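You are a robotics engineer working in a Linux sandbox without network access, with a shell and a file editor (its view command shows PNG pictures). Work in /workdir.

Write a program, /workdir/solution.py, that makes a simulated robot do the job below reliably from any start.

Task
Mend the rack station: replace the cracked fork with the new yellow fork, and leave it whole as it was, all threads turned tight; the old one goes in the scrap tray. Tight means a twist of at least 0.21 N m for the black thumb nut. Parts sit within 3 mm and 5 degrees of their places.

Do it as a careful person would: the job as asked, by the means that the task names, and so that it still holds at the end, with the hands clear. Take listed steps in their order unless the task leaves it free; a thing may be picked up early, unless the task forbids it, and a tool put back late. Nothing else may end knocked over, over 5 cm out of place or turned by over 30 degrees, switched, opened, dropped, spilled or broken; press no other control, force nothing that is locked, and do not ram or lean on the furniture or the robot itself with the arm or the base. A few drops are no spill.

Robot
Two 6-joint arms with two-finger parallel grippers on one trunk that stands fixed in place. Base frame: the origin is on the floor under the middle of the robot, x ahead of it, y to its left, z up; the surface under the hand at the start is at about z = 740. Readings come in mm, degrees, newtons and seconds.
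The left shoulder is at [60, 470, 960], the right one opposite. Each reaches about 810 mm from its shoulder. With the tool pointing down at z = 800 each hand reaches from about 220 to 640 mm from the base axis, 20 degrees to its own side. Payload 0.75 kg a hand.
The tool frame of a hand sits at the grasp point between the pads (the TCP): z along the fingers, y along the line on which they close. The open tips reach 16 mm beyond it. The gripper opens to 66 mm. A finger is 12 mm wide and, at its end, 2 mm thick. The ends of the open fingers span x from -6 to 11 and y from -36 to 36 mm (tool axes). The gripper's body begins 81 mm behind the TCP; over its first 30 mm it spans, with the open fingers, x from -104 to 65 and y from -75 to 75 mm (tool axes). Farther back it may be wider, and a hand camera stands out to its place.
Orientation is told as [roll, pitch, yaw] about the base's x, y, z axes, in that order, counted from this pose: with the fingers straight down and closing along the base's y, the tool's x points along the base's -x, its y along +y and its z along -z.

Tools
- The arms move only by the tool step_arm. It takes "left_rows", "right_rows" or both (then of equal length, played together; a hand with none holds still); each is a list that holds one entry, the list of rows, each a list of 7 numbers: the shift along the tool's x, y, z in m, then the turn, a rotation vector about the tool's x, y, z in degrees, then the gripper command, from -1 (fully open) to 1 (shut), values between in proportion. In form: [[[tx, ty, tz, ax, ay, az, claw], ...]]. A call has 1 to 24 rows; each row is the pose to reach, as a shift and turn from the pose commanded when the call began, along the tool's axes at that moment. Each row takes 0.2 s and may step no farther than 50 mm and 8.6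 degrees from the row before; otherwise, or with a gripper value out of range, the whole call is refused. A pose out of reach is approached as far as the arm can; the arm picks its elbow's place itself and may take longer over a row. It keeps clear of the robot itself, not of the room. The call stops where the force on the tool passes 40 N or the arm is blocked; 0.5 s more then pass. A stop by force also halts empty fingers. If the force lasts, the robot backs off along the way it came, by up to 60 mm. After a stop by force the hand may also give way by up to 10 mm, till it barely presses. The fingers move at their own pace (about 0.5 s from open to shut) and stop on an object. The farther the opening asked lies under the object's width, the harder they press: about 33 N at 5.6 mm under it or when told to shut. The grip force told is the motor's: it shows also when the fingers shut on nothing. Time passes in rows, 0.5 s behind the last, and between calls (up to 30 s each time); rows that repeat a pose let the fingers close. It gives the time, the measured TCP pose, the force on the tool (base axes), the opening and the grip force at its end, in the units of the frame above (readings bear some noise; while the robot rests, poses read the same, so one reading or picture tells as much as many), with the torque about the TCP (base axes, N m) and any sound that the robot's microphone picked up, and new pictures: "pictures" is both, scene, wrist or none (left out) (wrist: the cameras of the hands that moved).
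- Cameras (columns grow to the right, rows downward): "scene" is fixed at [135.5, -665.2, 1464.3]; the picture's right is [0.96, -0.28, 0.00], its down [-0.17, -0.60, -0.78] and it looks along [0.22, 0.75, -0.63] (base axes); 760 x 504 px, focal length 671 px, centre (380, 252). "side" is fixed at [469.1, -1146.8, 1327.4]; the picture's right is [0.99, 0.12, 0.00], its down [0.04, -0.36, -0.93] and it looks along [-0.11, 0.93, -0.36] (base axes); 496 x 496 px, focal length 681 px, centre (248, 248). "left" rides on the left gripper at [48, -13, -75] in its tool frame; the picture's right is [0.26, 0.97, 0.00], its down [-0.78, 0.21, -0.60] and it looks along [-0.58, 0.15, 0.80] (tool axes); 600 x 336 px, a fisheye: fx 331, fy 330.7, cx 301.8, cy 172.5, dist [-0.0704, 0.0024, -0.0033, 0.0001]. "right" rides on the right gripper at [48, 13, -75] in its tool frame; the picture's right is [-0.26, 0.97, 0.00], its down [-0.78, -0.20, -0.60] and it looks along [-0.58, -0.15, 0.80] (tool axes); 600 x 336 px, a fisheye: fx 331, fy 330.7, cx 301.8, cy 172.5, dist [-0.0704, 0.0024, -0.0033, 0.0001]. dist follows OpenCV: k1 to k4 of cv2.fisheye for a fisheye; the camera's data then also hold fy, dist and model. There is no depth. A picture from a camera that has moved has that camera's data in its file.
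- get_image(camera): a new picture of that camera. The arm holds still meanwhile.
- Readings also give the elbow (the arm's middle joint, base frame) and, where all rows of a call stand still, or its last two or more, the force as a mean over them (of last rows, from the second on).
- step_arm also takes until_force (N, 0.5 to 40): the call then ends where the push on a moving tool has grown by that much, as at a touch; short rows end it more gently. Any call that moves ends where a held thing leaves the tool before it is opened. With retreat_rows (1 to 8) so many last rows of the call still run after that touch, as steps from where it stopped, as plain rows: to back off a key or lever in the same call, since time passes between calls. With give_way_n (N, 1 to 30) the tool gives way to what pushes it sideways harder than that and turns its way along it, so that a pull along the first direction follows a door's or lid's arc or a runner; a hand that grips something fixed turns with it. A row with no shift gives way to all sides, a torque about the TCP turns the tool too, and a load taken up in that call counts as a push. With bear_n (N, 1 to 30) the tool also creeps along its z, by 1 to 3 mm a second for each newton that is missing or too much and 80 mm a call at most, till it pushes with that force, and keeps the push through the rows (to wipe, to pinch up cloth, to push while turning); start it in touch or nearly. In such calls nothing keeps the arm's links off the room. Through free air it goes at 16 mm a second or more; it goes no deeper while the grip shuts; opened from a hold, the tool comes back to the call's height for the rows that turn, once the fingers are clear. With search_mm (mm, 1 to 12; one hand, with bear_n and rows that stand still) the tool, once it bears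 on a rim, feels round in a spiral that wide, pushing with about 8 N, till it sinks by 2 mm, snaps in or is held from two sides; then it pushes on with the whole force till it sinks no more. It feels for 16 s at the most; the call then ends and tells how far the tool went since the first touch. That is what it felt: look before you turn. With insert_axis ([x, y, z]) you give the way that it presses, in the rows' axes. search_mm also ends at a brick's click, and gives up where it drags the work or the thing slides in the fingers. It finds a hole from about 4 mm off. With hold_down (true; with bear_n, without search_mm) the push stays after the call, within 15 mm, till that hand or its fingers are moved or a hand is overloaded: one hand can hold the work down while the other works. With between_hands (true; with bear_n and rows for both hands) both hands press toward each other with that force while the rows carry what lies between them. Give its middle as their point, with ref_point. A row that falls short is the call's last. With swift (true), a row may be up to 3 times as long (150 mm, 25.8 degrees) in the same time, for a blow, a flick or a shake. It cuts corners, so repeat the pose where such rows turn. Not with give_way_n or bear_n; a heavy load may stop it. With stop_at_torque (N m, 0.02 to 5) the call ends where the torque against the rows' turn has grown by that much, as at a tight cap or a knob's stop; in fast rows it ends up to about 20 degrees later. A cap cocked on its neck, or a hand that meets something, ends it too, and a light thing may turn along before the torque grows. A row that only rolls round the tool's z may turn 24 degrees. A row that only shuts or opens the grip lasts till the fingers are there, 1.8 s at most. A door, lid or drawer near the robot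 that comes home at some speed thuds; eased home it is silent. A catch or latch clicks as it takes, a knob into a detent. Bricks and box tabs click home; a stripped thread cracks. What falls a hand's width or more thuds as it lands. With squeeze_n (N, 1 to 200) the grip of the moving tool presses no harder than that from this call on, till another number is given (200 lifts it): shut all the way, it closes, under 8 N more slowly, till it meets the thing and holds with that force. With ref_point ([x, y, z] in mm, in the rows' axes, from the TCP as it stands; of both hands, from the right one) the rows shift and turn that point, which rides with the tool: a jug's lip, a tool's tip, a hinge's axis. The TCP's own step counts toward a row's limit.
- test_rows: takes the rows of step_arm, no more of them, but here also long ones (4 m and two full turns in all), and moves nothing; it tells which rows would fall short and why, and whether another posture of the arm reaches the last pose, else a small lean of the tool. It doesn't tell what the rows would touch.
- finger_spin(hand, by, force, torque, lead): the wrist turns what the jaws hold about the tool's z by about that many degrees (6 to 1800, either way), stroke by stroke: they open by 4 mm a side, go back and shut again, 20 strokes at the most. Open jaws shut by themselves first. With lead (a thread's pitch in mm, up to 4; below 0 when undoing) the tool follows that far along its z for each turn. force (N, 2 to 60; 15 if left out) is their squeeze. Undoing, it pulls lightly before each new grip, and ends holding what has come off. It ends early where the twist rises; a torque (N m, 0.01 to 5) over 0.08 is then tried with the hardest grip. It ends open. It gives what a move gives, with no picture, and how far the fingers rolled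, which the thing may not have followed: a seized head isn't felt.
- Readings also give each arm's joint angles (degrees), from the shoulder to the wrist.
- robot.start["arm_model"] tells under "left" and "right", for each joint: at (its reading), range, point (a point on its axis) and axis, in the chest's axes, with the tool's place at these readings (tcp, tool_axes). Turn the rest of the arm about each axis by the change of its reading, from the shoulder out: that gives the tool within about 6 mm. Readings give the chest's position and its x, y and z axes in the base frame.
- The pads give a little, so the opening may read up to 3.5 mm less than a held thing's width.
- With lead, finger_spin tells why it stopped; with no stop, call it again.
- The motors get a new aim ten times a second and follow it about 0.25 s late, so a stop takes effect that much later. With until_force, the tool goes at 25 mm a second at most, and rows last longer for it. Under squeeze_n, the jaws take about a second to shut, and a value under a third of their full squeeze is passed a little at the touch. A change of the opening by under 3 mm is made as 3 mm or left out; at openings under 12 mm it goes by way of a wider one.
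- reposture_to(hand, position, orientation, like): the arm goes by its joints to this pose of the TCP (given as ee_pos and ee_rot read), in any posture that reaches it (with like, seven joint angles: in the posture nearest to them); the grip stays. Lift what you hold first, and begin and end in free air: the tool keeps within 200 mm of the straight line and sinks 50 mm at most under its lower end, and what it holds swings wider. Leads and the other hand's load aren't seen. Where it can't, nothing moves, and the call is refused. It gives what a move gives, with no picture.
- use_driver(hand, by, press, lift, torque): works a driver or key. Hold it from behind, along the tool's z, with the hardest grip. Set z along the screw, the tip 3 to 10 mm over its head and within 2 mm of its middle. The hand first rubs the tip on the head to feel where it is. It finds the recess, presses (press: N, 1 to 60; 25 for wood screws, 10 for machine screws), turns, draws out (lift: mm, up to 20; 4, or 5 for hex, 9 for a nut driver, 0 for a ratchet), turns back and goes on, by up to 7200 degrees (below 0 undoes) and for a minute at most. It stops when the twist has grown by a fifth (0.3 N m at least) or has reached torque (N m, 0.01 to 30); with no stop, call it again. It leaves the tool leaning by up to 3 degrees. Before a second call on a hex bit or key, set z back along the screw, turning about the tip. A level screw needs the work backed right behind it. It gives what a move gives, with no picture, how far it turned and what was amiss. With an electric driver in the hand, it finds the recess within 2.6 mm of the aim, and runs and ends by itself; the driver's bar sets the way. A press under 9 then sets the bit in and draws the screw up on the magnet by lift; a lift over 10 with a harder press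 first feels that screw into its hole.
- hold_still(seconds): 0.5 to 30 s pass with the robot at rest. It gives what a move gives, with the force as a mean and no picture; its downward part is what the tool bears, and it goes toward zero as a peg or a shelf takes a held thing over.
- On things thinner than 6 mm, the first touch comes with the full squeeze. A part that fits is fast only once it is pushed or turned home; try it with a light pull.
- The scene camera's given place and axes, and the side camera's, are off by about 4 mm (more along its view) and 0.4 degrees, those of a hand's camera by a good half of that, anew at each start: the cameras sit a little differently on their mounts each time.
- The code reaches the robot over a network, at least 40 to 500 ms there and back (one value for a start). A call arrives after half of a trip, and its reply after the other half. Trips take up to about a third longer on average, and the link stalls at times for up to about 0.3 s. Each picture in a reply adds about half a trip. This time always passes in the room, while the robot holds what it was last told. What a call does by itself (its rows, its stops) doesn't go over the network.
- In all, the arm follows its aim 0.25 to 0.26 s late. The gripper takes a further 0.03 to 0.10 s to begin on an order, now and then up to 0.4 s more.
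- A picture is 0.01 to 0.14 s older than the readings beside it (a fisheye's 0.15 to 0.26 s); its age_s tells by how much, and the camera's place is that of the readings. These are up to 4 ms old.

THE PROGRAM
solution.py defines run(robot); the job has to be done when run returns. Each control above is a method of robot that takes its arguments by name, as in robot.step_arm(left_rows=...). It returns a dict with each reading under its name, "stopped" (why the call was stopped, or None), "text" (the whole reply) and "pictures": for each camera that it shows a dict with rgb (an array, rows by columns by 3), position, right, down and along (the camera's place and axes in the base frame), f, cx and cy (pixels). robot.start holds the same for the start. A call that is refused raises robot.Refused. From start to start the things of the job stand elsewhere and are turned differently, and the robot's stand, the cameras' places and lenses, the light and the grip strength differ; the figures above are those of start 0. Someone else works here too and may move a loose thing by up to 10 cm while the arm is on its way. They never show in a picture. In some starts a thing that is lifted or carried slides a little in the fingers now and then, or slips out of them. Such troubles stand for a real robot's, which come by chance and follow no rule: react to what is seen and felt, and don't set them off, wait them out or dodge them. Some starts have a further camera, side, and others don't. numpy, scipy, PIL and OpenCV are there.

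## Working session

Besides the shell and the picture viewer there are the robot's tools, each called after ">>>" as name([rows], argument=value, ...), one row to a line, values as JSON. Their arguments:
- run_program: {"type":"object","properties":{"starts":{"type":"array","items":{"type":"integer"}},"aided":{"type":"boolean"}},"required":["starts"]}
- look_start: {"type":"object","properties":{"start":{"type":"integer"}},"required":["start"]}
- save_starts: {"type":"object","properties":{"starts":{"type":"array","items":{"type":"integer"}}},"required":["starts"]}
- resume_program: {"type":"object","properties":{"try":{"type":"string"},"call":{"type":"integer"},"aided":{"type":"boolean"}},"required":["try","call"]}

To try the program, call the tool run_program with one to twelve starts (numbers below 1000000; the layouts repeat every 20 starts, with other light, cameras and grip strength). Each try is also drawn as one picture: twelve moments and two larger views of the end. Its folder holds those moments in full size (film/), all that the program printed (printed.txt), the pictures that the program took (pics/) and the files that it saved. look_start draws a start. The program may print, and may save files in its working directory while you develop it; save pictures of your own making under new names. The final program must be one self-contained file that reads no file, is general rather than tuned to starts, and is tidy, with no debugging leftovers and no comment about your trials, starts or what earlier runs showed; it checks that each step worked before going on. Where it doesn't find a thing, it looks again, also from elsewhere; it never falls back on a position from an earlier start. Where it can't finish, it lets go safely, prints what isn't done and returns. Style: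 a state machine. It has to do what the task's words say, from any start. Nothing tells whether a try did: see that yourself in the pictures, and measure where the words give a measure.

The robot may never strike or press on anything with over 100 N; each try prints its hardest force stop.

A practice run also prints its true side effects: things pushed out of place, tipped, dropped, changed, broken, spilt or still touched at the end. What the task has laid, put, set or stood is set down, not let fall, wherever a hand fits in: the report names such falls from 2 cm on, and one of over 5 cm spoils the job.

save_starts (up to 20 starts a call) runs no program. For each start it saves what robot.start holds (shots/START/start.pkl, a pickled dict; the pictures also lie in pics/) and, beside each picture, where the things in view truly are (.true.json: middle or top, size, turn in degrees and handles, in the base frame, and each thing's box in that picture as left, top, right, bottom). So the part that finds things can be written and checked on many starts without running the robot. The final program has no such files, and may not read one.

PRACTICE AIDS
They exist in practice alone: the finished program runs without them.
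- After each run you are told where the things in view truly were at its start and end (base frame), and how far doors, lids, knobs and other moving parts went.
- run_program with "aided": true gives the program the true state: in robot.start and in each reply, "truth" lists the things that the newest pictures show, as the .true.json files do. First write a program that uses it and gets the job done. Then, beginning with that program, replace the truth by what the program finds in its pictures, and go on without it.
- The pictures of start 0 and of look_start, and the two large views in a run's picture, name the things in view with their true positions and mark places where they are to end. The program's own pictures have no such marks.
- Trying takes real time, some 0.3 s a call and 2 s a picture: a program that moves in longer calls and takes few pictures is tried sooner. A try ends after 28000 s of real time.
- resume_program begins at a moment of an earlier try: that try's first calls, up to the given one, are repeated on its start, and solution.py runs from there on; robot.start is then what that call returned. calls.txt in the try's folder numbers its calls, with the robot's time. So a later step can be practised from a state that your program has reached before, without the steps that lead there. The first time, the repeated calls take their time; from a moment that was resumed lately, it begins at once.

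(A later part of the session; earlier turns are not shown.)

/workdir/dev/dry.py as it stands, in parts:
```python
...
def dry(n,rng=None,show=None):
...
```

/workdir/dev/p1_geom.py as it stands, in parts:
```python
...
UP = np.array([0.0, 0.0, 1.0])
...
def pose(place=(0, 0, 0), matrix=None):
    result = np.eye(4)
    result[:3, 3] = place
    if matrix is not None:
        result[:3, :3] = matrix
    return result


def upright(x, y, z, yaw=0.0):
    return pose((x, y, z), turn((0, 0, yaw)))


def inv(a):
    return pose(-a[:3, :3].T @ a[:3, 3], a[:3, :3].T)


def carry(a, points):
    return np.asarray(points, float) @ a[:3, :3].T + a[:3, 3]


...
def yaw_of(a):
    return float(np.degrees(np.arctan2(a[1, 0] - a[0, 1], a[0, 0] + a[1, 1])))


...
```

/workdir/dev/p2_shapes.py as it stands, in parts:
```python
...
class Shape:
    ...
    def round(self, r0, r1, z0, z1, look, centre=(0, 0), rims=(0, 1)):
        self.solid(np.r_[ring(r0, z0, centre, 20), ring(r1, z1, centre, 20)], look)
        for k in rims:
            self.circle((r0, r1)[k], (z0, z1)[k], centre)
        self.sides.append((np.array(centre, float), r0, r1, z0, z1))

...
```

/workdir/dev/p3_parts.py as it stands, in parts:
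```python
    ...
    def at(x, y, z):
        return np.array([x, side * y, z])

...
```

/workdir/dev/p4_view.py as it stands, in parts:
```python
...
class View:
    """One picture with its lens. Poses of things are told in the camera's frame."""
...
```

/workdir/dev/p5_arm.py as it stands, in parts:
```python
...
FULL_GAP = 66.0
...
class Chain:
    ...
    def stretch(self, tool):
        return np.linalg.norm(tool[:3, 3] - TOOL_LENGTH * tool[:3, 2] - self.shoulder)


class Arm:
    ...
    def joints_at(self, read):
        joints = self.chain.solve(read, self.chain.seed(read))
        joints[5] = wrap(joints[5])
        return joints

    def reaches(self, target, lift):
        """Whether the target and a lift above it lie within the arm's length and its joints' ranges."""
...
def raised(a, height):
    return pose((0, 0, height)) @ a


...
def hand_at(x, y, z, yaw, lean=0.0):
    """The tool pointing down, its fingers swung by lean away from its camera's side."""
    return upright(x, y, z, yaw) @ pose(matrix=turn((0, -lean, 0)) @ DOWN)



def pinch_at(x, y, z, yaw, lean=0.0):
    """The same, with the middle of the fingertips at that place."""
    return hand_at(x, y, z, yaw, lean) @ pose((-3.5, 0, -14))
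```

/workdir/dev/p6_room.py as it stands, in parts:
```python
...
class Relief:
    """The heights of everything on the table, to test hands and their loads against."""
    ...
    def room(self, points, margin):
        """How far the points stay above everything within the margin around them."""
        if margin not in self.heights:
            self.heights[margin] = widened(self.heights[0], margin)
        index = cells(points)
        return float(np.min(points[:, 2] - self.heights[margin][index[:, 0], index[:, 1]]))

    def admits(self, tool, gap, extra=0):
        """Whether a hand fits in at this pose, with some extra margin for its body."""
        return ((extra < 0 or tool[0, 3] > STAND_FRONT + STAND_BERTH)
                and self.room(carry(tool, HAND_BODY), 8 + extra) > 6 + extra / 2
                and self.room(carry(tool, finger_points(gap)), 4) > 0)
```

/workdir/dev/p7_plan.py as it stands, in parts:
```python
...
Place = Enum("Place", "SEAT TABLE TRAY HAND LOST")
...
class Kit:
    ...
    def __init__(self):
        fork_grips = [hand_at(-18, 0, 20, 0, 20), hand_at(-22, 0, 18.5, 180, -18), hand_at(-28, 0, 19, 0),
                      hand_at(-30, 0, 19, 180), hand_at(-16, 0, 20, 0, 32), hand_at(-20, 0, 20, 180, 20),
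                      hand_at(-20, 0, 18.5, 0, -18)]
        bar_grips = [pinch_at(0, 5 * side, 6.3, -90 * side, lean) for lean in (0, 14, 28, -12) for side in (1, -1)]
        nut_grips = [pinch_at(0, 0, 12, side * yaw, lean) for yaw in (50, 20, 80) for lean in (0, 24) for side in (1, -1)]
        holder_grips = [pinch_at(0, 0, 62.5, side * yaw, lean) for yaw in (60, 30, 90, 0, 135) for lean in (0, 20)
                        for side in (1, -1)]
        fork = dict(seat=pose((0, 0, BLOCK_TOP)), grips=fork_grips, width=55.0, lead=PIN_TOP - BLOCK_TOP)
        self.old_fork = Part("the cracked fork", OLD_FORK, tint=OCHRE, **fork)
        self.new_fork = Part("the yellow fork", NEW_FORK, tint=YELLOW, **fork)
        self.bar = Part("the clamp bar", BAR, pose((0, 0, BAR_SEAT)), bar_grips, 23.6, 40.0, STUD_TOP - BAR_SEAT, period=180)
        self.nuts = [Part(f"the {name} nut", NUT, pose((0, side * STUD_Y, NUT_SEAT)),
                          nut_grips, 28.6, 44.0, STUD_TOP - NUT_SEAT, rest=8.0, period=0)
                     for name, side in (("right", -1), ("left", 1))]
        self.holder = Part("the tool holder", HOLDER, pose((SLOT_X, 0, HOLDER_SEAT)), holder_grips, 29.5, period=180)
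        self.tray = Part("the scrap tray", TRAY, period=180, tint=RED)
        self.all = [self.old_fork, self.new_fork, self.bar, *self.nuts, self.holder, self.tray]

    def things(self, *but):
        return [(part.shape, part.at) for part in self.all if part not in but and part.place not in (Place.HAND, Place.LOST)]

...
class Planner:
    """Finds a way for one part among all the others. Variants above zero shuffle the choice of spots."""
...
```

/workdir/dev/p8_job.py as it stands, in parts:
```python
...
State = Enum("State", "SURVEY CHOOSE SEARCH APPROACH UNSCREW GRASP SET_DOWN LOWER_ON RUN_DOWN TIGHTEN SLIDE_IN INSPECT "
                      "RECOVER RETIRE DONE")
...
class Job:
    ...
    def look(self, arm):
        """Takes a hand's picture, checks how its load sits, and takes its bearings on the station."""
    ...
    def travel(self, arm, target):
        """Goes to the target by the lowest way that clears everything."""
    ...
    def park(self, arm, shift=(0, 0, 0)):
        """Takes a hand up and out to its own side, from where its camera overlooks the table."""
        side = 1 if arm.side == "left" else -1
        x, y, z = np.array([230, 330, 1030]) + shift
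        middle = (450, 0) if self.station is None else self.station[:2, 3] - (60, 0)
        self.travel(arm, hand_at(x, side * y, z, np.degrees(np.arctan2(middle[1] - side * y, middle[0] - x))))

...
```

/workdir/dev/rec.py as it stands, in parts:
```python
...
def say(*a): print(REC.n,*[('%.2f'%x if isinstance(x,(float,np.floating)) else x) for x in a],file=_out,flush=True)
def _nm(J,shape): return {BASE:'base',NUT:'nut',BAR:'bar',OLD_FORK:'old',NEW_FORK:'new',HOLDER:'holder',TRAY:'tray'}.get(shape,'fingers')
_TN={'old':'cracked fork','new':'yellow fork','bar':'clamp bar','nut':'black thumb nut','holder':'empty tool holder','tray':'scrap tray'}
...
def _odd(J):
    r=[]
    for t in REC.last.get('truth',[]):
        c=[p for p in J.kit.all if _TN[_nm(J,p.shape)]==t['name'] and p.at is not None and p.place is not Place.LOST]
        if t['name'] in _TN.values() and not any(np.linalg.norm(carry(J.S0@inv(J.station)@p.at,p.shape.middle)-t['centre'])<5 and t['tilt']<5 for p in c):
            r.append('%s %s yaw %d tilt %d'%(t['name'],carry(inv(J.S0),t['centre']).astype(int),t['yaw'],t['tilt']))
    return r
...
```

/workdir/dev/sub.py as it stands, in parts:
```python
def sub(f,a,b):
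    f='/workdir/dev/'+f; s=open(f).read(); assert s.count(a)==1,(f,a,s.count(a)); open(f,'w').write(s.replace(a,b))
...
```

```bash
cd /workdir && sed -n 1,260p dev/p8_job.py
```

```text
# --------------------------------------------------------------------------
# The job
# --------------------------------------------------------------------------

State = Enum("State", "SURVEY CHOOSE SEARCH APPROACH UNSCREW GRASP SET_DOWN LOWER_ON RUN_DOWN TIGHTEN SLIDE_IN INSPECT "
                      "RECOVER RETIRE DONE")

PITCH = 1.25
STROKE_END = 160.0
GROOVE_PLAY = 2.0
GROOVE_FEELS = np.array([(0, 0), (-2, 0), (2, 0), (0, 1.5), (0, -1.5), (-3.5, 0), (3.5, 0)], float)
FIRST_GAP = 1.2
TOUCH_TWIST = 0.14
TIGHT_TWIST = 0.36
MAX_SETBACKS = 4


def flat_doubt(shift, yaw):
    return spread(shift, shift, 0.05, 0.05, 0.05, yaw)


def turned_doubt(doubt, frame):
    turned = np.kron(np.eye(2), frame[:3, :3])
    return turned @ doubt @ turned.T


class Job:
    """The state machine. Each state's method does its step, checks it, and names the next state."""

    def __init__(self, robot):
        self.robot = robot
        self.arms = [Arm(robot, "left"), Arm(robot, "right")]
        self.kit = Kit()
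        self.station = self.ground = None
        self.move = None
        self.held = None
        self.setbacks = 0

    def run(self, state=State.SURVEY):
        while state is not State.DONE:
            try:
                state = getattr(self, state.name.lower())()
            except (Setback, self.robot.Refused) as trouble:
                self.setbacks += 1
                print(f"{state.name.lower()}: {trouble}")
                state = State.DONE if state is State.RETIRE else State.RECOVER

    # Seeing.

    def things(self, *but):
        return [(BASE, self.station)] + self.kit.things(*but)

    def load_of(self, arm):
        """The part in this hand, if any."""
        if self.move and self.move.arm is arm and self.move.part.place is Place.HAND:
            return self.move.part
        return None

    def look(self, arm):
        """Takes a hand's picture, checks how its load sits, and takes its bearings on the station."""
        view = arm.look()
        load = self.load_of(arm)
        if load:
            self.watch_load(arm, view, load)
            view.blockers.append((load.shape, inv(arm.mount) @ self.held))
        firm = [part for part in self.kit.all if part.place is Place.SEAT and part.tight]
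        group = [(BASE, pose())] + [(part.shape, inv(self.station) @ part.at) for part in firm]
        arm.sight(view, group, self.station, others=self.kit.things(*firm), least=0.4)
        return view

    def watch_load(self, arm, view, load):
        """Follows a part that slides in the fingers."""
        back = inv(arm.tool @ arm.mount)
        others = [(shape, back @ at) for shape, at in self.things()]
        pivot = inv(self.held) @ TIPS
        group, guess = [(load.shape, inv(pivot))], inv(arm.mount) @ TIPS
        still, slid = (locate(view, group, guess, turned_doubt(spread(*sigmas), guess), others)
                       for sigmas in ((0.3, 0.3, 0.3, 0.3, 0.5, 0.3), (3.5, 0.6, 3.5, 1, 6, 1)))
        fit = slid if slid.score > still.score + 0.06 else still
        if fit.score > 0.42:
            self.held = arm.mount @ fit.at @ inv(pivot)

    def confirm(self, arm, view, part, shift=6.0, least=0.5):
        """Measures anew where a part stands that no hand holds. Tells whether it is there."""
        yaw = 0.05 if not part.period else 0.7 if part is self.kit.holder else shift
        at, _ = arm.sight(view, part.group, part.at, flat_doubt(shift, yaw), self.things(part), least)
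        if at is not None:
            part.at = at
        return at is not None

    def insist(self, arm, view, part, least=0.5):
        if not self.confirm(arm, view, part, least=least):
            part.place = Place.LOST
            raise Setback(f"{part.name} is not where it was")

    def sights(self):
        """Pictures of the whole table from ever more places, each with its camera's pose."""
        view = View(self.robot.get_image(camera="scene")["pictures"]["scene"])
        yield view, view.told
        for shift in ((0, 0, 0), (70, -110, -30), (40, 60, -50)):
            for arm in self.arms:
                self.park(arm, shift)
                view = arm.look() if self.station is None else self.look(arm)
                yield view, arm.tool @ arm.mount
                self.park(arm)

    def pick_out(self, view, camera, group, spots, yaws, others=(), tint=None):
        """The best fit of the group anywhere on the spots: its pose and its score."""
        back = inv(camera)
        doubt = turned_doubt(spread(5, 5, 1.5, 0.7, 0.7, 5), back)
        fits = [locate(view, group, back @ at, doubt, [(shape, back @ place) for shape, place in others], tries=1)
                for at in scan(view, camera, group, spots, yaws, others, tint)]
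        best = max((fit for fit in fits if fit.count > 20), key=lambda fit: fit.score, default=None)
        if best is None:
            return None, 0.0
        at = camera @ best.at
        return upright(*at[:2, 3], spots[0, 2], yaw_of(at)), best.score

    def find(self, part, sights):
        """Looks for a part on the table until a picture shows it well."""
        x, y = self.station[:2, 3]
        spots = grid(max(x - 280, STAND_FRONT), x + 80, y - 360, y + 340, 4)
        yaws = np.arange(0, part.period or 1, 6 if part is self.kit.tray else 10)
        best, best_score = None, 0.52
        for view, camera in sights:
            at, score = self.pick_out(view, camera, part.group, spots, yaws, self.things(part), part.tint)
            if score > best_score:
                best, best_score = at, score
            if best_score > 0.68:
                break
        if best is None:
            raise Setback(f"{part.name} is nowhere to be seen")
        if part.at is not None and part.period == 180 and abs(wrap(yaw_of(best) - yaw_of(part.at))) > 90:
            best = best @ rolled(180)
        part.place, part.at = Place.TABLE, best

    # Moving.

    def go(self, arm, target, **options):
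        reply = arm.go(target, **options)
        self.check_load(arm)
        if reply["stopped"]:
            raise Setback(f"the {arm.side} arm was stopped")

    def check_load(self, arm):
        load = self.load_of(arm)
        if load and abs(arm.gap - load.width) > 5:
            load.place, load.at = Place.LOST, arm.tool @ self.held
            raise Setback(f"{load.name} has left the hand")

    def travel(self, arm, target):
        """Goes to the target by the lowest way that clears everything."""
        target, begin = arm.within_reach(target), arm.tool
        corners = [begin, target]
        if self.ground is not None:
            relief = Relief(self.ground, self.things())
            points = np.r_[HAND_BODY, finger_points(arm.gap)]
            if self.load_of(arm):
                points = np.r_[points, carry(self.held, self.move.part.cloud)]
            for level in np.arange(min(begin[2, 3], target[2, 3]), 1100, 12.0):
                corners = [arm.within_reach(raised(end, max(level - end[2, 3], 0))) for end in (begin, target)]
                if all(relief.room(carry(tool, points), 16) > 14 for tool in arm.course(*corners, 12.0)):
                    break
        for stop in (*corners, target):
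            if np.abs(between(arm.tool, stop)).max() > 4:
                self.go(arm, stop)

    def park(self, arm, shift=(0, 0, 0)):
        """Takes a hand up and out to its own side, from where its camera overlooks the table."""
        side = 1 if arm.side == "left" else -1
        x, y, z = np.array([230, 330, 1030]) + shift
        middle = (450, 0) if self.station is None else self.station[:2, 3] - (60, 0)
        self.travel(arm, hand_at(x, side * y, z, np.degrees(np.arctan2(middle[1] - side * y, middle[0] - x))))

    def draw(self, shift, steps=1):
        """Draws the held part straight out by this shift, and on while the soft arm lags far behind."""
        arm = self.move.arm
        begin, length = arm.tool, np.linalg.norm(shift)
        for share in chain(np.arange(1, steps + 1) / steps, 1 + np.array([4, 8, 12]) / length):
            self.go(arm, pose(share * shift) @ begin, pace=4.0, free=False)
            if between(begin, arm.tool)[:3] @ unit(shift) > length - 7:
                return
        raise Setback(f"{self.move.part.name} does not come free")

    def holding(self, height):
        """The tool's pose that has the held part this far above its target."""
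        return raised(self.move.target, height) @ inv(self.held)

    def off_target(self):
        """The step from its target to where the held part is."""
        return between(self.move.target, self.move.arm.tool @ self.held)

    def press_down(self, rest=0.0, wiggle=0.0):
        """Lowers the held part until the hand lags behind because it stands. Gives its height there."""
        for height in rest - np.array([2.5, 5, 7.5, 10, 13]):
            self.go(self.move.arm, self.holding(height), pace=1.2, free=False, wiggle=wiggle)
            stands = self.off_target()[2]
            if stands - height > 3 and (stands < rest + 2.5 or stands - height > 10):
                break
        return stands

    def let_go(self, place):
        """Opens the hand, draws it up clear of the part and measures where that stands."""
        part, arm = self.move.part, self.move.arm
        at = arm.tool @ self.held
        arm.fingers_to(part.opening)
        floor = self.move.target[2, 3] + (part.rest if place is Place.SEAT else 0)
        part.place, part.at = place, upright(*at[:2, 3], floor, yaw_of(at))
        self.go(arm, raised(arm.tool, self.clear_height() + 10), pace=15.0, free=False)
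        return self.look(arm)

    def clear_height(self):
        """How far over its grip the fingertips are clear of the part's top."""
        return self.move.part.top + 26 - self.move.grip[2, 3]

    # States.

    def survey(self):
        kit = self.kit
        for arm in self.arms:
            self.park(arm)
        seated = [kit.old_fork, kit.bar, *kit.nuts, kit.holder]
        group = [(BASE, pose())] + [(part.shape, part.seat) for part in seated]
        for view, camera in self.sights():
            at, score = self.pick_out(view, camera, group, grid(280, 640, -300, 300, 5), range(-30, 31, 10))
            if score > 0.52:
                self.station = at
                break
        else:
            raise Setback("the station is nowhere to be seen")
        for part in seated:
            part.place, part.at = Place.SEAT, self.station @ part.seat
        sights = self.sights()
        first = list(islice(sights, 3))
        for part in (kit.tray, kit.new_fork):
            self.find(part, chain(first, sights))
        self.ground = ground_heights(first, self.things(), self.station)
        return State.CHOOSE

    def choose(self):
        if any(part.place is Place.LOST for part in self.kit.all):
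            return State.SEARCH
        if not self.kit.nut_to_turn() and not self.kit.need():
            return State.INSPECT
        self.move = None
        self.move = next_move(self.kit, self.arms, self.station, self.ground)
        if self.move.part.place is not Place.SEAT:
            self.move.part.at = self.move.start
        return State.APPROACH

    def search(self):
        for arm in self.arms:
            self.park(arm)
        for part in self.kit.all:
            if part.place is Place.LOST:
                self.find(part, self.sights())
        return State.CHOOSE

    def approach(self):
        """Comes down over the part with open fingers, looking at each height."""
```

```bash
cd /workdir && sed -n 260,520p dev/p8_job.py
```

```text
        """Comes down over the part with open fingers, looking at each height."""
        part, arm, grip = self.move.part, self.move.arm, self.move.grip
        self.park(self.arms[arm is self.arms[0]])
        clear = self.clear_height()
        self.travel(arm, raised(part.at @ grip, clear + 45))
        arm.fingers_to(part.opening)
        for height in (clear, 0, 0):
            view = self.look(arm)
            if part.place is not Place.SEAT:
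                self.insist(arm, view, part, 0.5 if height == clear else 0.4)
                if np.abs(between(self.move.start, part.at)).max() > 12:
                    return State.CHOOSE
            if height or arm.tool[2, 3] > (part.at @ grip)[2, 3] + 6:
                self.go(arm, raised(part.at @ grip, height), pace=10.0)
        if part in self.kit.nuts and part.place is Place.SEAT:
            return State.UNSCREW if self.move.goal is not Place.SEAT else State.TIGHTEN if part.run_down else State.RUN_DOWN
        if not arm.settle(arm.within_reach(part.at @ grip), 0.9, 1.2):
            raise Setback(f"the fingers don't get around {part.name}")
        return State.GRASP

    def shut_on(self):
        part, arm = self.move.part, self.move.arm
        arm.fingers_to(0)
        if abs(arm.gap - part.width) > 3.5:
            arm.fingers_to(part.opening)
            raise Setback(f"the fingers missed {part.name}")

    def grasp(self):
        part, arm = self.move.part, self.move.arm
        self.shut_on()
        self.confirm(arm, self.look(arm), part, 0.5 if part.place is Place.SEAT else 1.5, 0.4)
        self.held = inv(arm.tool) @ part.at
        seated, part.place = part.place is Place.SEAT, Place.HAND
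        if seated and part is self.kit.holder:
            self.draw(self.station[:3, :3] @ (-55, 0, 1.5), 7)
        else:
            self.draw((part.lift + 4 if seated else 16) * UP)
        return self.carry_state()

    def carry_state(self):
        if self.move.goal is not Place.SEAT:
            return State.SET_DOWN
        return State.SLIDE_IN if self.move.part is self.kit.holder else State.LOWER_ON

    def nut_height(self):
        return self.move.part.at[2, 3] - TABLE_Z - NUT_SEAT

    def take_nut_anew(self, twist):
        """Opens the fingers, turns the wrist there, measures how high the nut stands and grips it."""
        nut, arm = self.move.part, self.move.arm
        if arm.claw > 0:
            arm.fingers_to(nut.opening)
        arm.roll(twist - arm.twist, rest=3)
        view = self.look(arm)
        at, _ = arm.sight(view, nut.group, nut.at, spread(0.3, 0.3, 2.5, 1, 1, 0.05), self.things(nut))
        if at is not None:
            nut.at = raised(nut.at, 0.7 * (at[2, 3] - nut.at[2, 3]))
        tool = nut.at @ self.move.grip
        if not arm.settle(tool @ rolled(yaw_of(inv(tool) @ arm.tool)), 1.3, 2.5):
            raise Setback(f"the fingers don't get around {nut.name}")
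        self.shut_on()

    def turn_nut(self, angle, **options):
        """Turns the nut, clockwise above zero, by one stroke at most. Tells whether it stopped the hand."""
        nut, arm, way = self.move.part, self.move.arm, np.sign(angle)
        if arm.claw < 1 or way * (arm.twist + angle) > STROKE_END:
            self.take_nut_anew(-way * STROKE_END)
            if way > 0 and self.nut_height() > nut.rest - 2:
                self.go(arm, raised(arm.tool, -2), free=False)
        before = arm.twist
        reply = arm.roll(way * min(abs(angle), STROKE_END - way * before), **options)
        nut.at = raised(nut.at, min(PITCH * (before - arm.twist) / 360, nut.rest - self.nut_height()))
        return bool(reply["stopped"])

    def leave_nut(self):
        arm = self.move.arm
        arm.fingers_to(self.move.part.opening)
        self.go(arm, raised(arm.tool, self.clear_height() + 10), pace=15.0, free=False)
        return State.CHOOSE

    def unscrew(self):
        nut, arm = self.move.part, self.move.arm
        nut.tight = nut.run_down = False
        for _ in range(14):
            self.turn_nut(-2 * STROKE_END)
            if self.nut_height() > nut.rest - 1.5:
                begin = arm.tool
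                self.go(arm, raised(begin, 10), free=False)
                if arm.tool[2, 3] > begin[2, 3] + 4:
                    self.held, nut.place = inv(begin) @ nut.at, Place.HAND
                    self.draw(nut.lift * UP)
                    return State.SET_DOWN
                self.go(arm, begin, free=False)
        raise Setback(f"{nut.name} does not come off")

    def set_down(self):
        move, tray = self.move, self.kit.tray
        part, arm = move.part, move.arm
        self.look(arm)
        for _ in range(3):
            part.at = arm.tool @ self.held
            planner = Planner(part, self.kit, self.arms, self.station, self.ground)
            move.target = planner.put_away(arm, inv(self.held), move.goal, move.target)
            self.travel(arm, raised(move.target, 60 if move.goal is Place.TRAY else 30) @ inv(self.held))
            view = self.look(arm)
            if move.goal is not Place.TRAY:
                break
            before = tray.at
            if not self.confirm(arm, view, tray):
                self.find(tray, chain([(view, arm.tool @ arm.mount)], self.sights()))
            move.target = tray.at @ inv(before) @ move.target
            if np.abs(between(before, tray.at)).max() < 10:
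                break
        self.go(arm, self.holding(14), pace=8.0)
        self.look(arm)
        self.go(arm, self.holding(6), pace=2.0)
        if abs(self.press_down()) > 6:
            raise Setback(f"{part.name} does not come to stand")
        self.insist(arm, self.let_go(move.goal), part)
        return State.CHOOSE

    def lower_on(self):
        """Threads the part onto its pins or studs."""
        part, arm, seat = self.move.part, self.move.arm, self.move.target
        self.travel(arm, self.holding(part.lead + 30))
        self.look(arm)
        for attempt in range(12):
            self.go(arm, self.holding(part.lead + 12), pace=5.0)
            self.look(arm)
            self.go(arm, self.holding(part.lead + 4), pace=1.5)
            if np.linalg.norm(self.off_target()[:2]) > 1.5 and attempt % 3 < 2:
                continue
            self.go(arm, self.holding(part.lead - 6), pace=0.55, free=False, wiggle=0.2 + 0.02 * attempt)
            self.look(arm)
            if self.off_target()[2] < part.lead - 2.8:
                break
        else:
            raise Setback(f"{part.name} does not go on")
        if self.press_down(part.rest, wiggle=0.15) > part.rest + 3:
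            raise Setback(f"{part.name} sticks on its way down")
        part.tight = part.run_down = False
        view = self.let_go(Place.SEAT)
        part.at = raised(seat, part.rest)
        if not self.confirm(arm, view, part, 0.7):
            raise Setback(f"{part.name} is not on its seat")
        part.tight = part not in self.kit.nuts
        return State.CHOOSE

    def run_down(self):
        """Runs a nut down to just short of the bar, which rocks on the fork if one nut bears on it alone."""
        nut = self.move.part
        second = any(other.run_down for other in self.kit.nuts)
        for _ in range(18):
            rest = self.nut_height() - (-1.5 if second else FIRST_GAP)
            if rest < 0.2:
                break
            if self.turn_nut(360 * rest / PITCH, stop_at_torque=TOUCH_TWIST):
                self.turn_nut(-130)
                if self.nut_height() < 2.5:
                    break
        else:
            raise Setback(f"{nut.name} does not run down")
        nut.run_down = True
        return self.leave_nut()

    def tighten(self):
        """Turns a nut down on the bar, then on in small steps until two readings in a row tell that it is tight."""
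        nut, arm = self.move.part, self.move.arm
        if not any(self.turn_nut(160, pace=8.0, stop_at_torque=TOUCH_TWIST) for _ in range(7)):
            raise Setback(f"{nut.name} does not come to bear")
        for _ in range(5):
            twists = [0.0]
            while len(twists) < 14 and arm.gap > nut.width - 1.5:
                self.turn_nut(5 if twists[-1] < 0.25 else 3)
                twists.append(arm.resistance)
                if min(twists[-2:]) > TIGHT_TWIST - 0.03 and np.mean(twists[-2:]) > TIGHT_TWIST:
                    nut.tight, nut.at = True, self.station @ nut.seat
                    return self.leave_nut()
            self.take_nut_anew(wrap(arm.twist - 70, 180))
        raise Setback(f"{nut.name} does not get tight")

    def slide_in(self):
        """Slides the holder's groove into the fork, feeling sideways and up and down where it doesn't go."""
        part, arm, fork = self.move.part, self.move.arm, self.kit.new_fork
        seat = self.move.target = fork.at @ inv(fork.seat) @ part.seat
        groove = np.array([0, 0, GROOVE_PLAY])

        def tool(x, side=0.0, height=0.0):
            return seat @ pose(groove + (x, side, height)) @ inv(self.held)

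        def where():
            return (inv(seat) @ arm.tool @ self.held)[:3, 3] - groove

        def push_home():
            feels, wish, trim = iter(GROOVE_FEELS), np.zeros(2), np.zeros(2)
            while where()[0] < -1.5:
                before = where()[0]
                self.go(arm, tool(min(before + 11, 6), *wish + trim), pace=0.9, free=False, wiggle=0.15)
                trim = np.clip(trim + 0.6 * (wish - where()[1:]), -3, 3)
                if where()[0] < min(before + 4, -1.5):
                    wish = next(feels, None)
                    if wish is None:
                        return False
                    self.go(arm, tool(where()[0] - 4, *wish + trim), pace=1.5, free=False)
            return True

        self.travel(arm, tool(-62, 0, 13))
        self.look(arm)
        for _ in range(3):
            self.go(arm, tool(-46), pace=4.0)
            self.look(arm)
            arm.settle(tool(-38), 1.2, 1.0)
            if push_home():
                break
        else:
            raise Setback(f"{part.name} does not go into the fork")
        self.go(arm, tool(4), pace=1.0, free=False, wiggle=0.15)
        self.press_down()
        part.tight = False
        view = self.let_go(Place.SEAT)
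        if not self.confirm(arm, view, part, 2.0) or np.linalg.norm(between(seat, part.at)[:2]) > 2.5:
            raise Setback(f"{part.name} is not on its seat")
        part.tight = True
        return State.CHOOSE

    def inspect(self):
        return State.RETIRE

    def recover(self):
        """Draws the hand back from where things went wrong."""
        if self.setbacks > MAX_SETBACKS:
            return State.RETIRE
        if self.move is None:
            return State.SURVEY if self.ground is None else State.CHOOSE
        part, arm = self.move.part, self.move.arm
        if part.place is not Place.HAND:
            arm.fingers_to(part.opening)
            self.go(arm, raised(arm.tool, 50), pace=10.0, free=False)
            return State.CHOOSE
        if part is self.kit.holder and self.move.goal is Place.SEAT:
            self.go(arm, pose(self.station[:3, :3] @ (-45, 0, 0)) @ arm.tool, pace=4.0, free=False)
        self.go(arm, raised(arm.tool, 40), pace=4.0, free=False)
        if self.move.goal is Place.SEAT:
            self.move.goal = Place.TABLE
        return State.SET_DOWN

    def retire(self):
        for arm in self.arms:
            self.park(arm)
        return State.DONE


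def run(robot):
    Job(robot).run()
```

```bash
cd /workdir && cat dev/r.sh dev/mk.sh dev/sub.py dev/base.py dev/ov.py dev/dry.py dev/opts.py; time python dev/dry.py 2>&1 | tail -25
```

```text
# sh dev/r.sh [RUN CALL] [LOUD states]
if [ -n "$2" ]; then R="('$1',$2)"; else R=None; fi
echo "RESUME=$R; VERB=False; LOUD='$3'.split(',')" > /workdir/dev/opts.py; sh /workdir/dev/mk.sh rec.py
cd /workdir/dev; cat p1_geom.py p2_shapes.py p3_parts.py p4_view.py p5_arm.py p6_room.py p7_plan.py p8_job.py "$@" > ../solution.py
def sub(f,a,b):
    f='/workdir/dev/'+f; s=open(f).read(); assert s.count(a)==1,(f,a,s.count(a)); open(f,'w').write(s.replace(a,b))
def cut(f,a,b,new):
    f='/workdir/dev/'+f; s=open(f).read(); assert s.count(a)==1,(f,a,s.count(a)); i=s.index(a); j=s.index(b,i) if b else len(s); open(f,'w').write(s[:i]+new+s[j:])
exec(open('/workdir/dev/model0.py').read()); exec(open('/workdir/dev/p3_parts.py').read()); exec(open('/workdir/dev/p5_arm.py').read())
def log(run):
    import glob
    return pickle.load(open(sorted(glob.glob('/workdir/runs/%s*/log.pkl'%run))[0],'rb'))
class Fake:
    def __init__(s,start): s.start=start
def replay(L,side):
    """yields index, arm (absorbed), commanded joints"""
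    a=Arm(Fake(L[0][2]),side)
    for i,(n,k,r) in enumerate(L):
        if n=='step_arm' and side+'_rows' in k:
            row=np.array(k[side+'_rows'][0][-1]); a.aim=a.aim@pose(row[:3]*1000,turn(row[3:6])); a.absorb(r)
            yield i,a,a.chain.solve(a.aim,a.joints),r
SEATS=dict(fork=(OLD_FORK,pose((0,0,70))),bar=(BAR,pose((0,0,84))),left=(NUT,pose((0,48,96))),right=(NUT,pose((0,-48,96))),holder=(HOLDER,pose((-60,0,28))))
def sights(L,verbose=False):
    """replays the KF; yields index, arm, view, seats, station pose, fit, correction"""
    tr={t['name']:t for t in L[0][2]['truth']}; c=tr['clamp bar']['centre']; S=upright(c[0],c[1],740)
    want=dict(fork=('cracked fork',(-30,0,77)),bar=('clamp bar',(0,0,90)),left=('black thumb nut',(0,48,105)),right=('black thumb nut',(0,-48,105)),holder=('empty tool holder',(-60,0,91)))
    seats=dict(SEATS); F=Fake(L[0][2]); arms={h:Arm(F,h) for h in ('left','right')}
    for i,(n,k,r) in enumerate(L):
        if 'left_ee_pos' in r:
            for a in arms.values(): a.absorb(r)
        if n=='get_image' and k['camera'] in arms:
            a=arms[k['camera']]; F.get_image=lambda camera:r
            for key,(name,p) in want.items():
                d=[np.linalg.norm(t['centre']-carry(S,p)) for t in r['truth'] if t['name']==name]
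                if key in seats and d and min(d)>1.8 and (name!='black thumb nut' or min(d)<60 or len(d)==2): del seats[key]
            v=a.look(); t0=a.tool; at,f=a.sight(v,[(BASE,pose())]+list(seats.values()),S,least=.35)
            yield i,a,v,dict(seats),S,f,between(t0,a.tool)
exec(open('/workdir/dev/p6_room.py').read())
def truths(things):
    d={t['name']:t for t in things}; r={}
    c=d['clamp bar']['centre']; r['S']=upright(c[0],c[1],740)
    t=d['yellow fork']; r['F']=upright(*t['centre'][:2],740,t['yaw']+90)@pose((30,0,0))
    t=d['scrap tray']; r['T']=upright(*t['centre'][:2],740,t['yaw']+90)
    return r
exec(open('/workdir/dev/p7_plan.py').read())
def calls(run,side,a,b,src=None):
    """commanded vs measured, for calls a..b"""
    L=log(run); st=pickle.load(open(sorted(__import__('glob').glob('/workdir/runs/%s*/snaps.pkl'%run))[0],'rb'))['start']; arm=Arm(Fake(st),side); n0=min(i for i,e in enumerate(L) if e is not None)
    if n0: arm.aim=job_at(src or run,n0)[0].arms[side=='right'].aim
    for i,e in enumerate(L):
        if e is None: continue
        n,k,r=e
        if n=='step_arm' and side+'_rows' in k:
            row=np.array(k[side+'_rows'][0][-1]); arm.aim=arm.aim@pose(row[:3]*1000,turn(row[3:6])); arm.absorb(r); aim=arm.aim
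            if r['stopped'] or 'out of reach' in r['text']: arm.aim=arm.read
            if a<=i<=b: yield i,arm,aim,k,r
def job_at(run,call):
    """the Job as at the last snapshot before call, with the arms' readings of that call"""
    import glob
    g=dict(globals()); 
    if 'Job' not in g:
        exec(open('/workdir/dev/p8_job.py').read(),globals())
        src=open('/workdir/dev/rec.py').read(); import io as _io; globals().update(_io=_io,_pk=pickle)
        exec(src[src.index('def _objects'):src.index('def _state')],globals())
    old=pickle.load(open(sorted(glob.glob('/workdir/runs/%s*/snaps.pkl'%run))[0],'rb')); k=max(c for c in old['snaps'] if c<=call)
    F=Fake(old['start']); J=Job(F); _restore(J,old['snaps'][k][1]); L=log(run)
    for i in range(k+1,call+1):
        if 'left_ee_pos' in L[i][2]:
            for a in J.arms: a.absorb(L[i][2])
    F.get_image=lambda camera:L[call][2]
    return J,old['snaps'][k][0]
# ov.py RUN cols scale call[:name]... : replays from the snapshot before and draws guess (red) and fit (green)
import sys; exec(open('/workdir/dev/base.py').read())
class Done(BaseException): pass
def fits_at(run,call):
    import glob
    old=pickle.load(open(sorted(glob.glob('/workdir/runs/%s*/snaps.pkl'%run))[0],'rb')); k=max(c for c in old['snaps'] if c<call)
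    J,st=job_at(run,k); L=log(run); n=[k]; F=J.robot; F.Refused=Done; got=[]
    def nxt(name):
        def f(**kw):
            n[0]+=1
            if n[0]>call: raise Done()
            assert L[n[0]][0]==name,('desync',n[0]); return L[n[0]][2]
        return f
    F.get_image=nxt('get_image'); F.step_arm=nxt('step_arm')
    g=globals(); keep=g['locate']
    def loc(view,group,guess,doubt,others=(),**kw):
        r=keep(view,group,guess,doubt,others,**kw)
        if n[0]==call: got.append(dict(view=view,group=group,guess=guess,doubt=doubt,others=others,fit=r,name={BASE:'base',NUT:'nut',BAR:'bar',OLD_FORK:'old',NEW_FORK:'new',HOLDER:'holder',TRAY:'tray'}[group[0][0]]))
        return r
    g['locate']=loc
    try:
        state=State[st]
        while True: state=getattr(J,state.name.lower())()
    except (Done,Setback): pass
    g['locate']=keep
    return got
def overlay(d,sc=1.5):
    v=d['view']; it=[]
    for at,col in ((d['guess'],(255,0,0)),(d['fit'].at,(0,255,0))):
        E=Edges(v,d['group'],at,d['others']); it.append((v.project(carry(at,E.points)),col))
    im=draw(v,it,sc); cv2.putText(im,'%s %.2f'%(d['name'],d['fit'].score),(3,18),0,.6,(0,255,0),2); return im
if __name__=='__main__':
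    ims=[]
    for a in sys.argv[3:]:
        run,call,nm=a.split(':'); ds=[d for d in fits_at(run,int(call)) if d['name']==nm]; d=max(ds,key=lambda d:d['fit'].score)
        ims.append(overlay(d,float(sys.argv[2]))); print(a,d['fit'].score,np.sqrt(np.diag(d['doubt'])),between(d['guess'],d['fit'].at))
    mont(ims,'v/m.png',int(sys.argv[1]))
exec(open('/workdir/dev/base.py').read())
import time,json,glob
def dry(n,rng=None,show=None):
    st=pickle.load(open(f'shots/{n}/start.pkl','rb')); tr=truths(json.load(open(sorted(glob.glob(f'shots/{n}/pics/*scene.true.json'))[0]))['things'])
    arms=[Arm(Fake(st),s) for s in ('left','right')]; S=tr['S']; k=Kit()
    for p in k.all:
        if p.seat is not None: p.place,p.at=Place.SEAT,S@p.seat
    k.new_fork.place,k.new_fork.at=Place.TABLE,tr['F']; k.tray.place,k.tray.at=Place.TABLE,tr['T']
    L=carry(inv(S),CELLS); foot=50 if n==7 else 80
    bare=(L[...,0]>-236)&(L[...,1]<296)&(L[...,1]>-335)&((L[...,0]<foot)|(np.abs(L[...,1])>260))
    inward=CELL*cv2.distanceTransform((~bare).astype(np.uint8),cv2.DIST_L2,5)
    g=(740+~bare*np.minimum(6+1.4*inward,np.where(L[...,0]>40,270,45))).astype(np.float32); g[CELLS[...,0]<180]=840
    if rng is not None:
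        for _ in range(100):
            at=nudge(tr['F'],np.r_[rng.uniform(-70,70,2),0,0,0,rng.uniform(-180,180)])
            if Relief(g,[(BASE,S)]+k.things(k.new_fork)).room(carry(at,k.new_fork.cloud),12)>-.5: k.new_fork.at=at; break
    Z=Place.SEAT; out=[]; t0=time.time()
    for v in range(8):
        moves,whole=rehearse(k,arms,S,g,v)
        if whole: break
    for m in moves:
        p=m.part; gi=[i for i,q in enumerate(p.grips) if np.allclose(q,m.grip)]
        out.append('%s%s%s%s'%(p.name.split()[1][:2],m.arm.side[0].upper(),gi[0] if gi else '~%.0f'%tilt_of(m.grip),'' if m.goal is Z else '(%d,%d)'%tuple((inv(S)@m.target)[:2,3])))
    print(n,'v%d'%v,'%.0fs'%(time.time()-t0),' '.join(out),'' if whole else '!!! %s %.0f'%((inv(S)@k.new_fork.at@pose((-30,0,0)))[:2,3],yaw_of(k.new_fork.at)))
if __name__=='__main__':
    for n in range(20): dry(n,np.random.default_rng(int(sys.argv[1])*100+n) if len(sys.argv)>1 else None)
RESUME=None; VERB=False; LOUD=''.split(',')
0 v0 1s toL3(30,240) riR~0(-150,-165) leL~0(14,135) clL4(-45,195) crR0(11,-200) yeL5(-156,35) yeR0 clL4 leL0 riR2 toL3 
1 v0 1s toR2(-180,-285) riR~0(-150,-165) leL~0(14,135) clL2(-15,225) crR0(11,-200) yeL4 clL2 leL3 riR2 toR2 
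2 v0 1s toL0(-180,240) riR~5(-150,-210) leL~0(-45,120) clL2(0,165) crR4(11,-200) yeL0 clL2 leL3 riR2 toL0 
3 v0 1s toR0(-180,-285) riR~0(-90,-89) leR~5(-150,-105) clL4(0,180) crR0(11,-200) yeL4 clL4 leR2 riR0 toR0 
4 v0 1s toR0(-150,-285) riR~0(-135,-104) leL~0(29,150) clR5(-135,150) crR0(11,-200) yeL0 clR5 leL3 riR0 toR0 
5 v0 1s toR0(-180,-285) riR~0(-90,-89) leR~5(-150,-105) clL4(0,165) crR0(11,-200) yeR0 clL4 leR2 riR0 toR0 
6 v0 1s toL0(-180,240) riL~0(-90,90) leL~0(29,150) clL0(-150,90) crL0(-106,-82) crR4(9,-192) yeL0 clL0 leL0 riL3 toL0 
7 v0 1s toR0(0,-285) riR~0(0,-150) leR~5(-60,-180) clR3(-120,-210) crR0(-96,-66) yeL4 clR3 leR2 riR0 toR0 
8 v0 1s toR0(-150,-285) riR~0(-90,-89) leR~0(-135,-44) clL4(-15,255) crR0(11,-200) yeL4(-92,75) yeR0 clL4 leR0 riR0 toR0 
9 v0 1s toR0(-150,-285) riR~0(-135,-104) leL~0(0,225) clL2(-135,195) crR0(11,-200) yeL0 clL2 leL3 riR0 toR0 
10 v0 1s toR0(-180,-285) riR~0(-90,-89) leR~5(-150,-105) clL4(-90,225) crR0(11,-200) yeL4 clL4 leR2 riR0 toR0 
11 v0 1s toR0(-150,-285) riR~0(-135,-104) leR~0(-135,-44) clL4(-120,225) crR0(11,-200) yeL0 clL4 leR1 riR0 toR0 
12 v2 7s toL0(30,165) riL~0(-105,75) leL~0(-120,150) clL0(-120,-75) crL0(-90,0) crR4(11,-200) yeL3 clL0 leL0 riL3 toL0 
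13 v0 1s toR0(-150,-285) riR~0(-135,-104) leL~0(14,150) clL0(-120,150) crR0(11,-200) yeL2 clL0 leL3 riR0 toR0 
14 v0 1s toR0(-180,-285) riR~0(-90,-89) leR~5(-135,-45) clR3(-180,-90) crR0(11,-200) yeL0(-181,75) yeR0 clR3 leR2 riR0 toR0 
15 v0 1s toL0(-180,240) riL~0(-90,90) leL~0(-105,150) clL0(-150,90) crL0(-106,-82) crR4(9,-192) yeL0 clL0 leL0 riL3 toL0 
16 v0 1s toR2(-180,-285) riR~6(-149,-194) leL~0(-45,120) clL2(0,180) crR4(11,-200) yeL0 clL2 leL3 riR2 toR2 
17 v7 6s toL0(15,225) riR~0(-135,-104) leL~0(-135,45) clL4(-105,255) crR4(11,-200) !!! [-93. 148.] -53
18 v0 1s toR0(-180,-285) riR~0(-90,-89) leR~5(-150,-105) clL4(0,165) crR0(11,-200) yeL4 clL4 leR2 riR0 toR0 
19 v0 1s toL0(30,240) riR~5(-150,-210) leL~0(-45,120) clL2(-105,135) crR4(11,-200) yeL0 clL2 leL3 riR2 toL0 
real	0m34.274s
user	0m33.685s
sys	0m0.894s
```

```bash
cd /workdir && cat > dev/t.py <<'E'
exec(open('/workdir/dev/dry.py').read().split("if __name__")[0])
import types
n=17
keep=rehearse
def rehearse(k,arms,S,g,v):
    if v==0:
        print(S[:3,3],k.new_fork.at[:3,3],yaw_of(k.new_fork.at))
        for p in (k.holder,k.bar,*k.nuts,k.old_fork): p.place=Place.LOST
        P=Planner(k.new_fork,k,arms,S,g)
        for a in arms:
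            for i,gr in enumerate(k.new_fork.grips):
                t=k.new_fork.at@gr; t2=P.seat@gr
                print(a.side,i,P.relief.admits(t,66),a.reaches(t,12),round(a.chain.stretch(t)),a.joints_at(t).round(),'| seat',P.relief.admits(t2,66),a.reaches(t2,18),round(a.chain.stretch(t2)),a.joints_at(t2).round())
        print(arms[0].chain.limits)
    raise SystemExit
dry(n)
E
python dev/t.py
```

```text
[405.  40. 740.] [330.05 164.04 740.  ] -53.0
left 0 True False 322 [ 47.  24. 127.  12.   9. -17.] | seat True True 505 [ 59.  39.  78. -21.  54.  70.]
left 1 True False 325 [ 47.  24. 126.   9.  12. 166.] | seat True True 506 [  59.   39.   78.  -19.   55. -111.]
left 2 False True 380 [ 48.  29. 113.  -0.  38.  -5.] | seat True True 539 [54. 44. 66.  0. 70. 54.]
left 3 True False 378 [ 48.  28. 114.   0.  38. 175.] | seat True True 537 [  54.   44.   66.   -0.   69. -126.]
left 4 True False 288 [ 47.  24. 134. -18. -11.  12.] | seat True True 486 [ 63.  38.  85. -39.  49.  86.]
left 5 False False 456 [ 49.  40.  94.  -1.  67. 177.] | seat False True 586 [  48.   58.   41.   15.   94. -133.]
left 6 False True 450 [49. 39. 95. -1. 64. -3.] | seat False True 581 [48. 57. 44. 13. 91. 47.]
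right 0 True False 736 [ 73.  76.  19. -16.  97. 125.] | seat True True 575 [ 63.  55.  48. -19.  69.  69.]
right 1 True False 735 [ 73.  76.  19. -15.  96. -55.] | seat True True 576 [  63.   55.   47.  -17.   70. -112.]
right 2 False False 704 [ 69.  75.  19.   0.  86. 122.] | seat True False 604 [58. 68. 19.  0. 93. 58.]
right 3 True False 705 [ 69.  75.  19.  -0.  86. -58.] | seat True False 603 [  58.   67.   22.   -0.   91. -122.]
right 4 True False 758 [ 75.  77.  19. -25. 103. 126.] | seat True True 558 [ 66.  52.  57. -34.  61.  80.]
right 5 False False 666 [ 63.  76.  19.  18.  77. -67.] | seat False False 647 [  52.   70.   19.   16.  103. -126.]
right 6 False False 669 [ 64.  76.  19.  16.  77. 114.] | seat False False 643 [ 53.  70.  19.  15. 102.  55.]
[[-175.  175.]
 [-104.   70.]
 [   2.  178.]
 [-175.  175.]
 [  11.  126.]
 [-175.  175.]]
```

```bash
cd /workdir && cat > dev/t.py <<'E'
exec(open('/workdir/dev/sub.py').read())
sub('p7_plan.py','''                      hand_at(-20, 0, 18.5, 0, -18)]
''','''                      hand_at(-20, 0, 18.5, 0, -18)]
        fork_grips += [pinch_at(x, 0, 5.3, yaw, lean) for x in (-24, -42) for lean in (10, -8) for yaw in (0, 180)]
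''')
sub('p8_job.py','''    def pick_out(self, view,''','''    def close_sights(self, spot, distance, lean, floor=0.0):
        """Pictures of a spot from ever other sides, from that distance or as near as the hand may go above the floor."""
        relief = Relief(np.maximum(self.ground, floor), self.things())
        for yaw in (45, -45, 100, -100, 0, 145, -145):
            views = ((arm, hand_at(*spot, yaw, lean) @ pose(-carry(arm.mount, (0, -0.15 * away, away))))
                     for away in distance + np.arange(0, 121, 20)
                     for arm in sorted(self.arms, key=lambda arm: abs(arm.chain.shoulder[1] - spot[1])))
            for arm, tool in views:
                line = np.linspace(spot + 25 * UP, (tool @ arm.mount)[:3, 3], 40)
                if relief.admits(raised(tool, -15), FULL_GAP, 10) and arm.reaches(tool, 0):
                    if Relief(self.ground, self.things()).room(line[3:], 0) > 0:
                        self.park(self.arms[arm is self.arms[0]])
                        self.travel(arm, tool)
                        yield self.look(arm), arm.tool @ arm.mount
                    break

    def pick_out(self, view,''')
E
python dev/t.py
cat > dev/xdrop.py <<'E'
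# drop hook: opens the fingers for a moment after some way travelled with a load
import random as _rnd
DROP=dict(left=None,part=None,done=0,rng=None)
def arm_drop(J,chance=1.0,span=(15,260),most=99,only=None):
    DROP['rng']=np.random.default_rng(int(abs(REC.start['left_ee_pos'][0]*1000+REC.start['right_ft_force'][0]*10))+SEED)
    real=REC.r.step_arm
    class R:
        def __getattr__(s,n): return getattr(s._r,n)
        def step_arm(s,**k):
            m=J.move; key=m and m.arm.side+'_rows'
            if m and m.part.place is Place.HAND and key in k:
                if DROP['part'] is not m:
                    rng=DROP['rng']; DROP['part']=m; ok=DROP['done']<most and rng.random()<chance and (only is None or _nm(J,m.part.shape) in only)
                    DROP['left']=rng.uniform(*span) if ok else None
                if DROP['left'] is not None:
                    rows=[list(r) for r in k[key][0]]; last=np.zeros(3)
                    for i,r in enumerate(rows):
                        DROP['left']-=1000*np.linalg.norm(np.array(r[:3])-last); last=np.array(r[:3])
                        if DROP['left']<0 and r[6]>.9:
                            DROP['left']=None; DROP['done']+=1
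                            at=inv(J.station)@m.arm.aim@pose(1000*np.array(rows[max(i-1,0)][:3]))@J.held
                            say('  DROP',m.part.name,'at',at[:3,3].astype(int))
                            rows=(rows[:i]+[rows[max(i-1,0)]]*0+rows[i:]+[rows[-1]]*4)[:24] if i<20 else rows
                            for q in rows[i:i+3][:max(len(rows)-i-2,1)]: 
                                pass
                            rows=[list(q) for q in rows]
                            for q in rows[min(i,len(rows)-5):min(i,len(rows)-5)+2]: q[6]=1-2*min(m.arm.gap+9,66)/66
                            k={**k,key:[rows]}; break
            return s._r.step_arm(**k)
    r=R(); r._r=REC.r; REC.__dict__['r']=r
E
cat > dev/xdrop1.py <<'E'
SEED=1
def EXP(J):
    arm_drop(J,span=(15,230)); state=State.SURVEY; samples=[]; moved=set()
    def belief(p,t):
        at=inv(J.S0)@upright(*t['centre'],t['yaw']+90)@pose(-p.shape.middle); p.at=J.station@at; p.place=Place.TRAY if p is J.kit.old_fork else Place.TABLE
    while True:
        if state is State.CHOOSE and J.kit.new_fork.place is Place.SEAT or state in(State.RETIRE,State.DONE) or J.setbacks>8: break
        if state is State.SEARCH:
            p=[q for q in J.kit.all if q.place is Place.LOST][0]; last=p.at; s=dict(part=p.name,last=last,station=J.station,S0=J.S0,ground=J.ground,views=[],known=[(q.name,q.place.name,q.at) for q in J.kit.all])
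            def keep(kind,view,camera): s['views'].append((kind,REC.n,camera,[(k,a) for k,a in []]))
            for a in J.arms: J.park(a)
            v=View(J.robot.get_image(camera='scene')['pictures']['scene']); keep('scene',v,v.told); T=list(REC.last['truth'])
            for a in J.arms: keep('park',J.look(a),a.tool@a.mount); T+=REC.last['truth']
            spot=np.r_[carry(last,p.shape.middle)[:2],760]
            for v,c in islice(J.close_sights(spot,260,0,880),1): keep('wide',v,c); T+=REC.last['truth']
            c=[t for t in T if t['name']==_TN[_nm(J,p.shape)]]
            if p in J.kit.nuts:
                o=J.kit.nuts[p is J.kit.nuts[0]]; c=[t for t in c if np.linalg.norm(carry(J.S0@inv(J.station)@o.at,o.shape.middle)-t['centre'])>12]
            if not c: say('  RESULT',p.name,'not seen'); print(p.name[4:],'not seen'); break
            t=c[-1]; s['truth']=t; s['all']=T; say('  RESULT',p.name,'from',carry(inv(J.station)@last,p.shape.middle).astype(int),_odd(J))
            belief(p,t); spot=carry(p.at,p.shape.middle); p.place=Place.LOST
            if spot[2]<700: break
            for v,c in islice(J.close_sights(spot,190,15,spot[2]+(62 if p is J.kit.holder else 25)),2): keep('near',v,c)
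            belief(p,t); samples.append(s); _pk.dump(samples,open('samples.pkl','wb'))
            if t['tilt']>3 and t['centre'][2]>775 and p is not J.kit.holder or p is J.kit.new_fork or len(_odd(J))>3: break
            state=State.CHOOSE; continue
        try: state=getattr(J,state.name.lower())()
        except Setback as e: J.setbacks+=1; state=State.RECOVER
MAX_SETBACKS=20
E
sh dev/r.sh "" ""; cat dev/xdrop.py dev/xdrop1.py >> dev/opts.py
```

```text
(no output)
```

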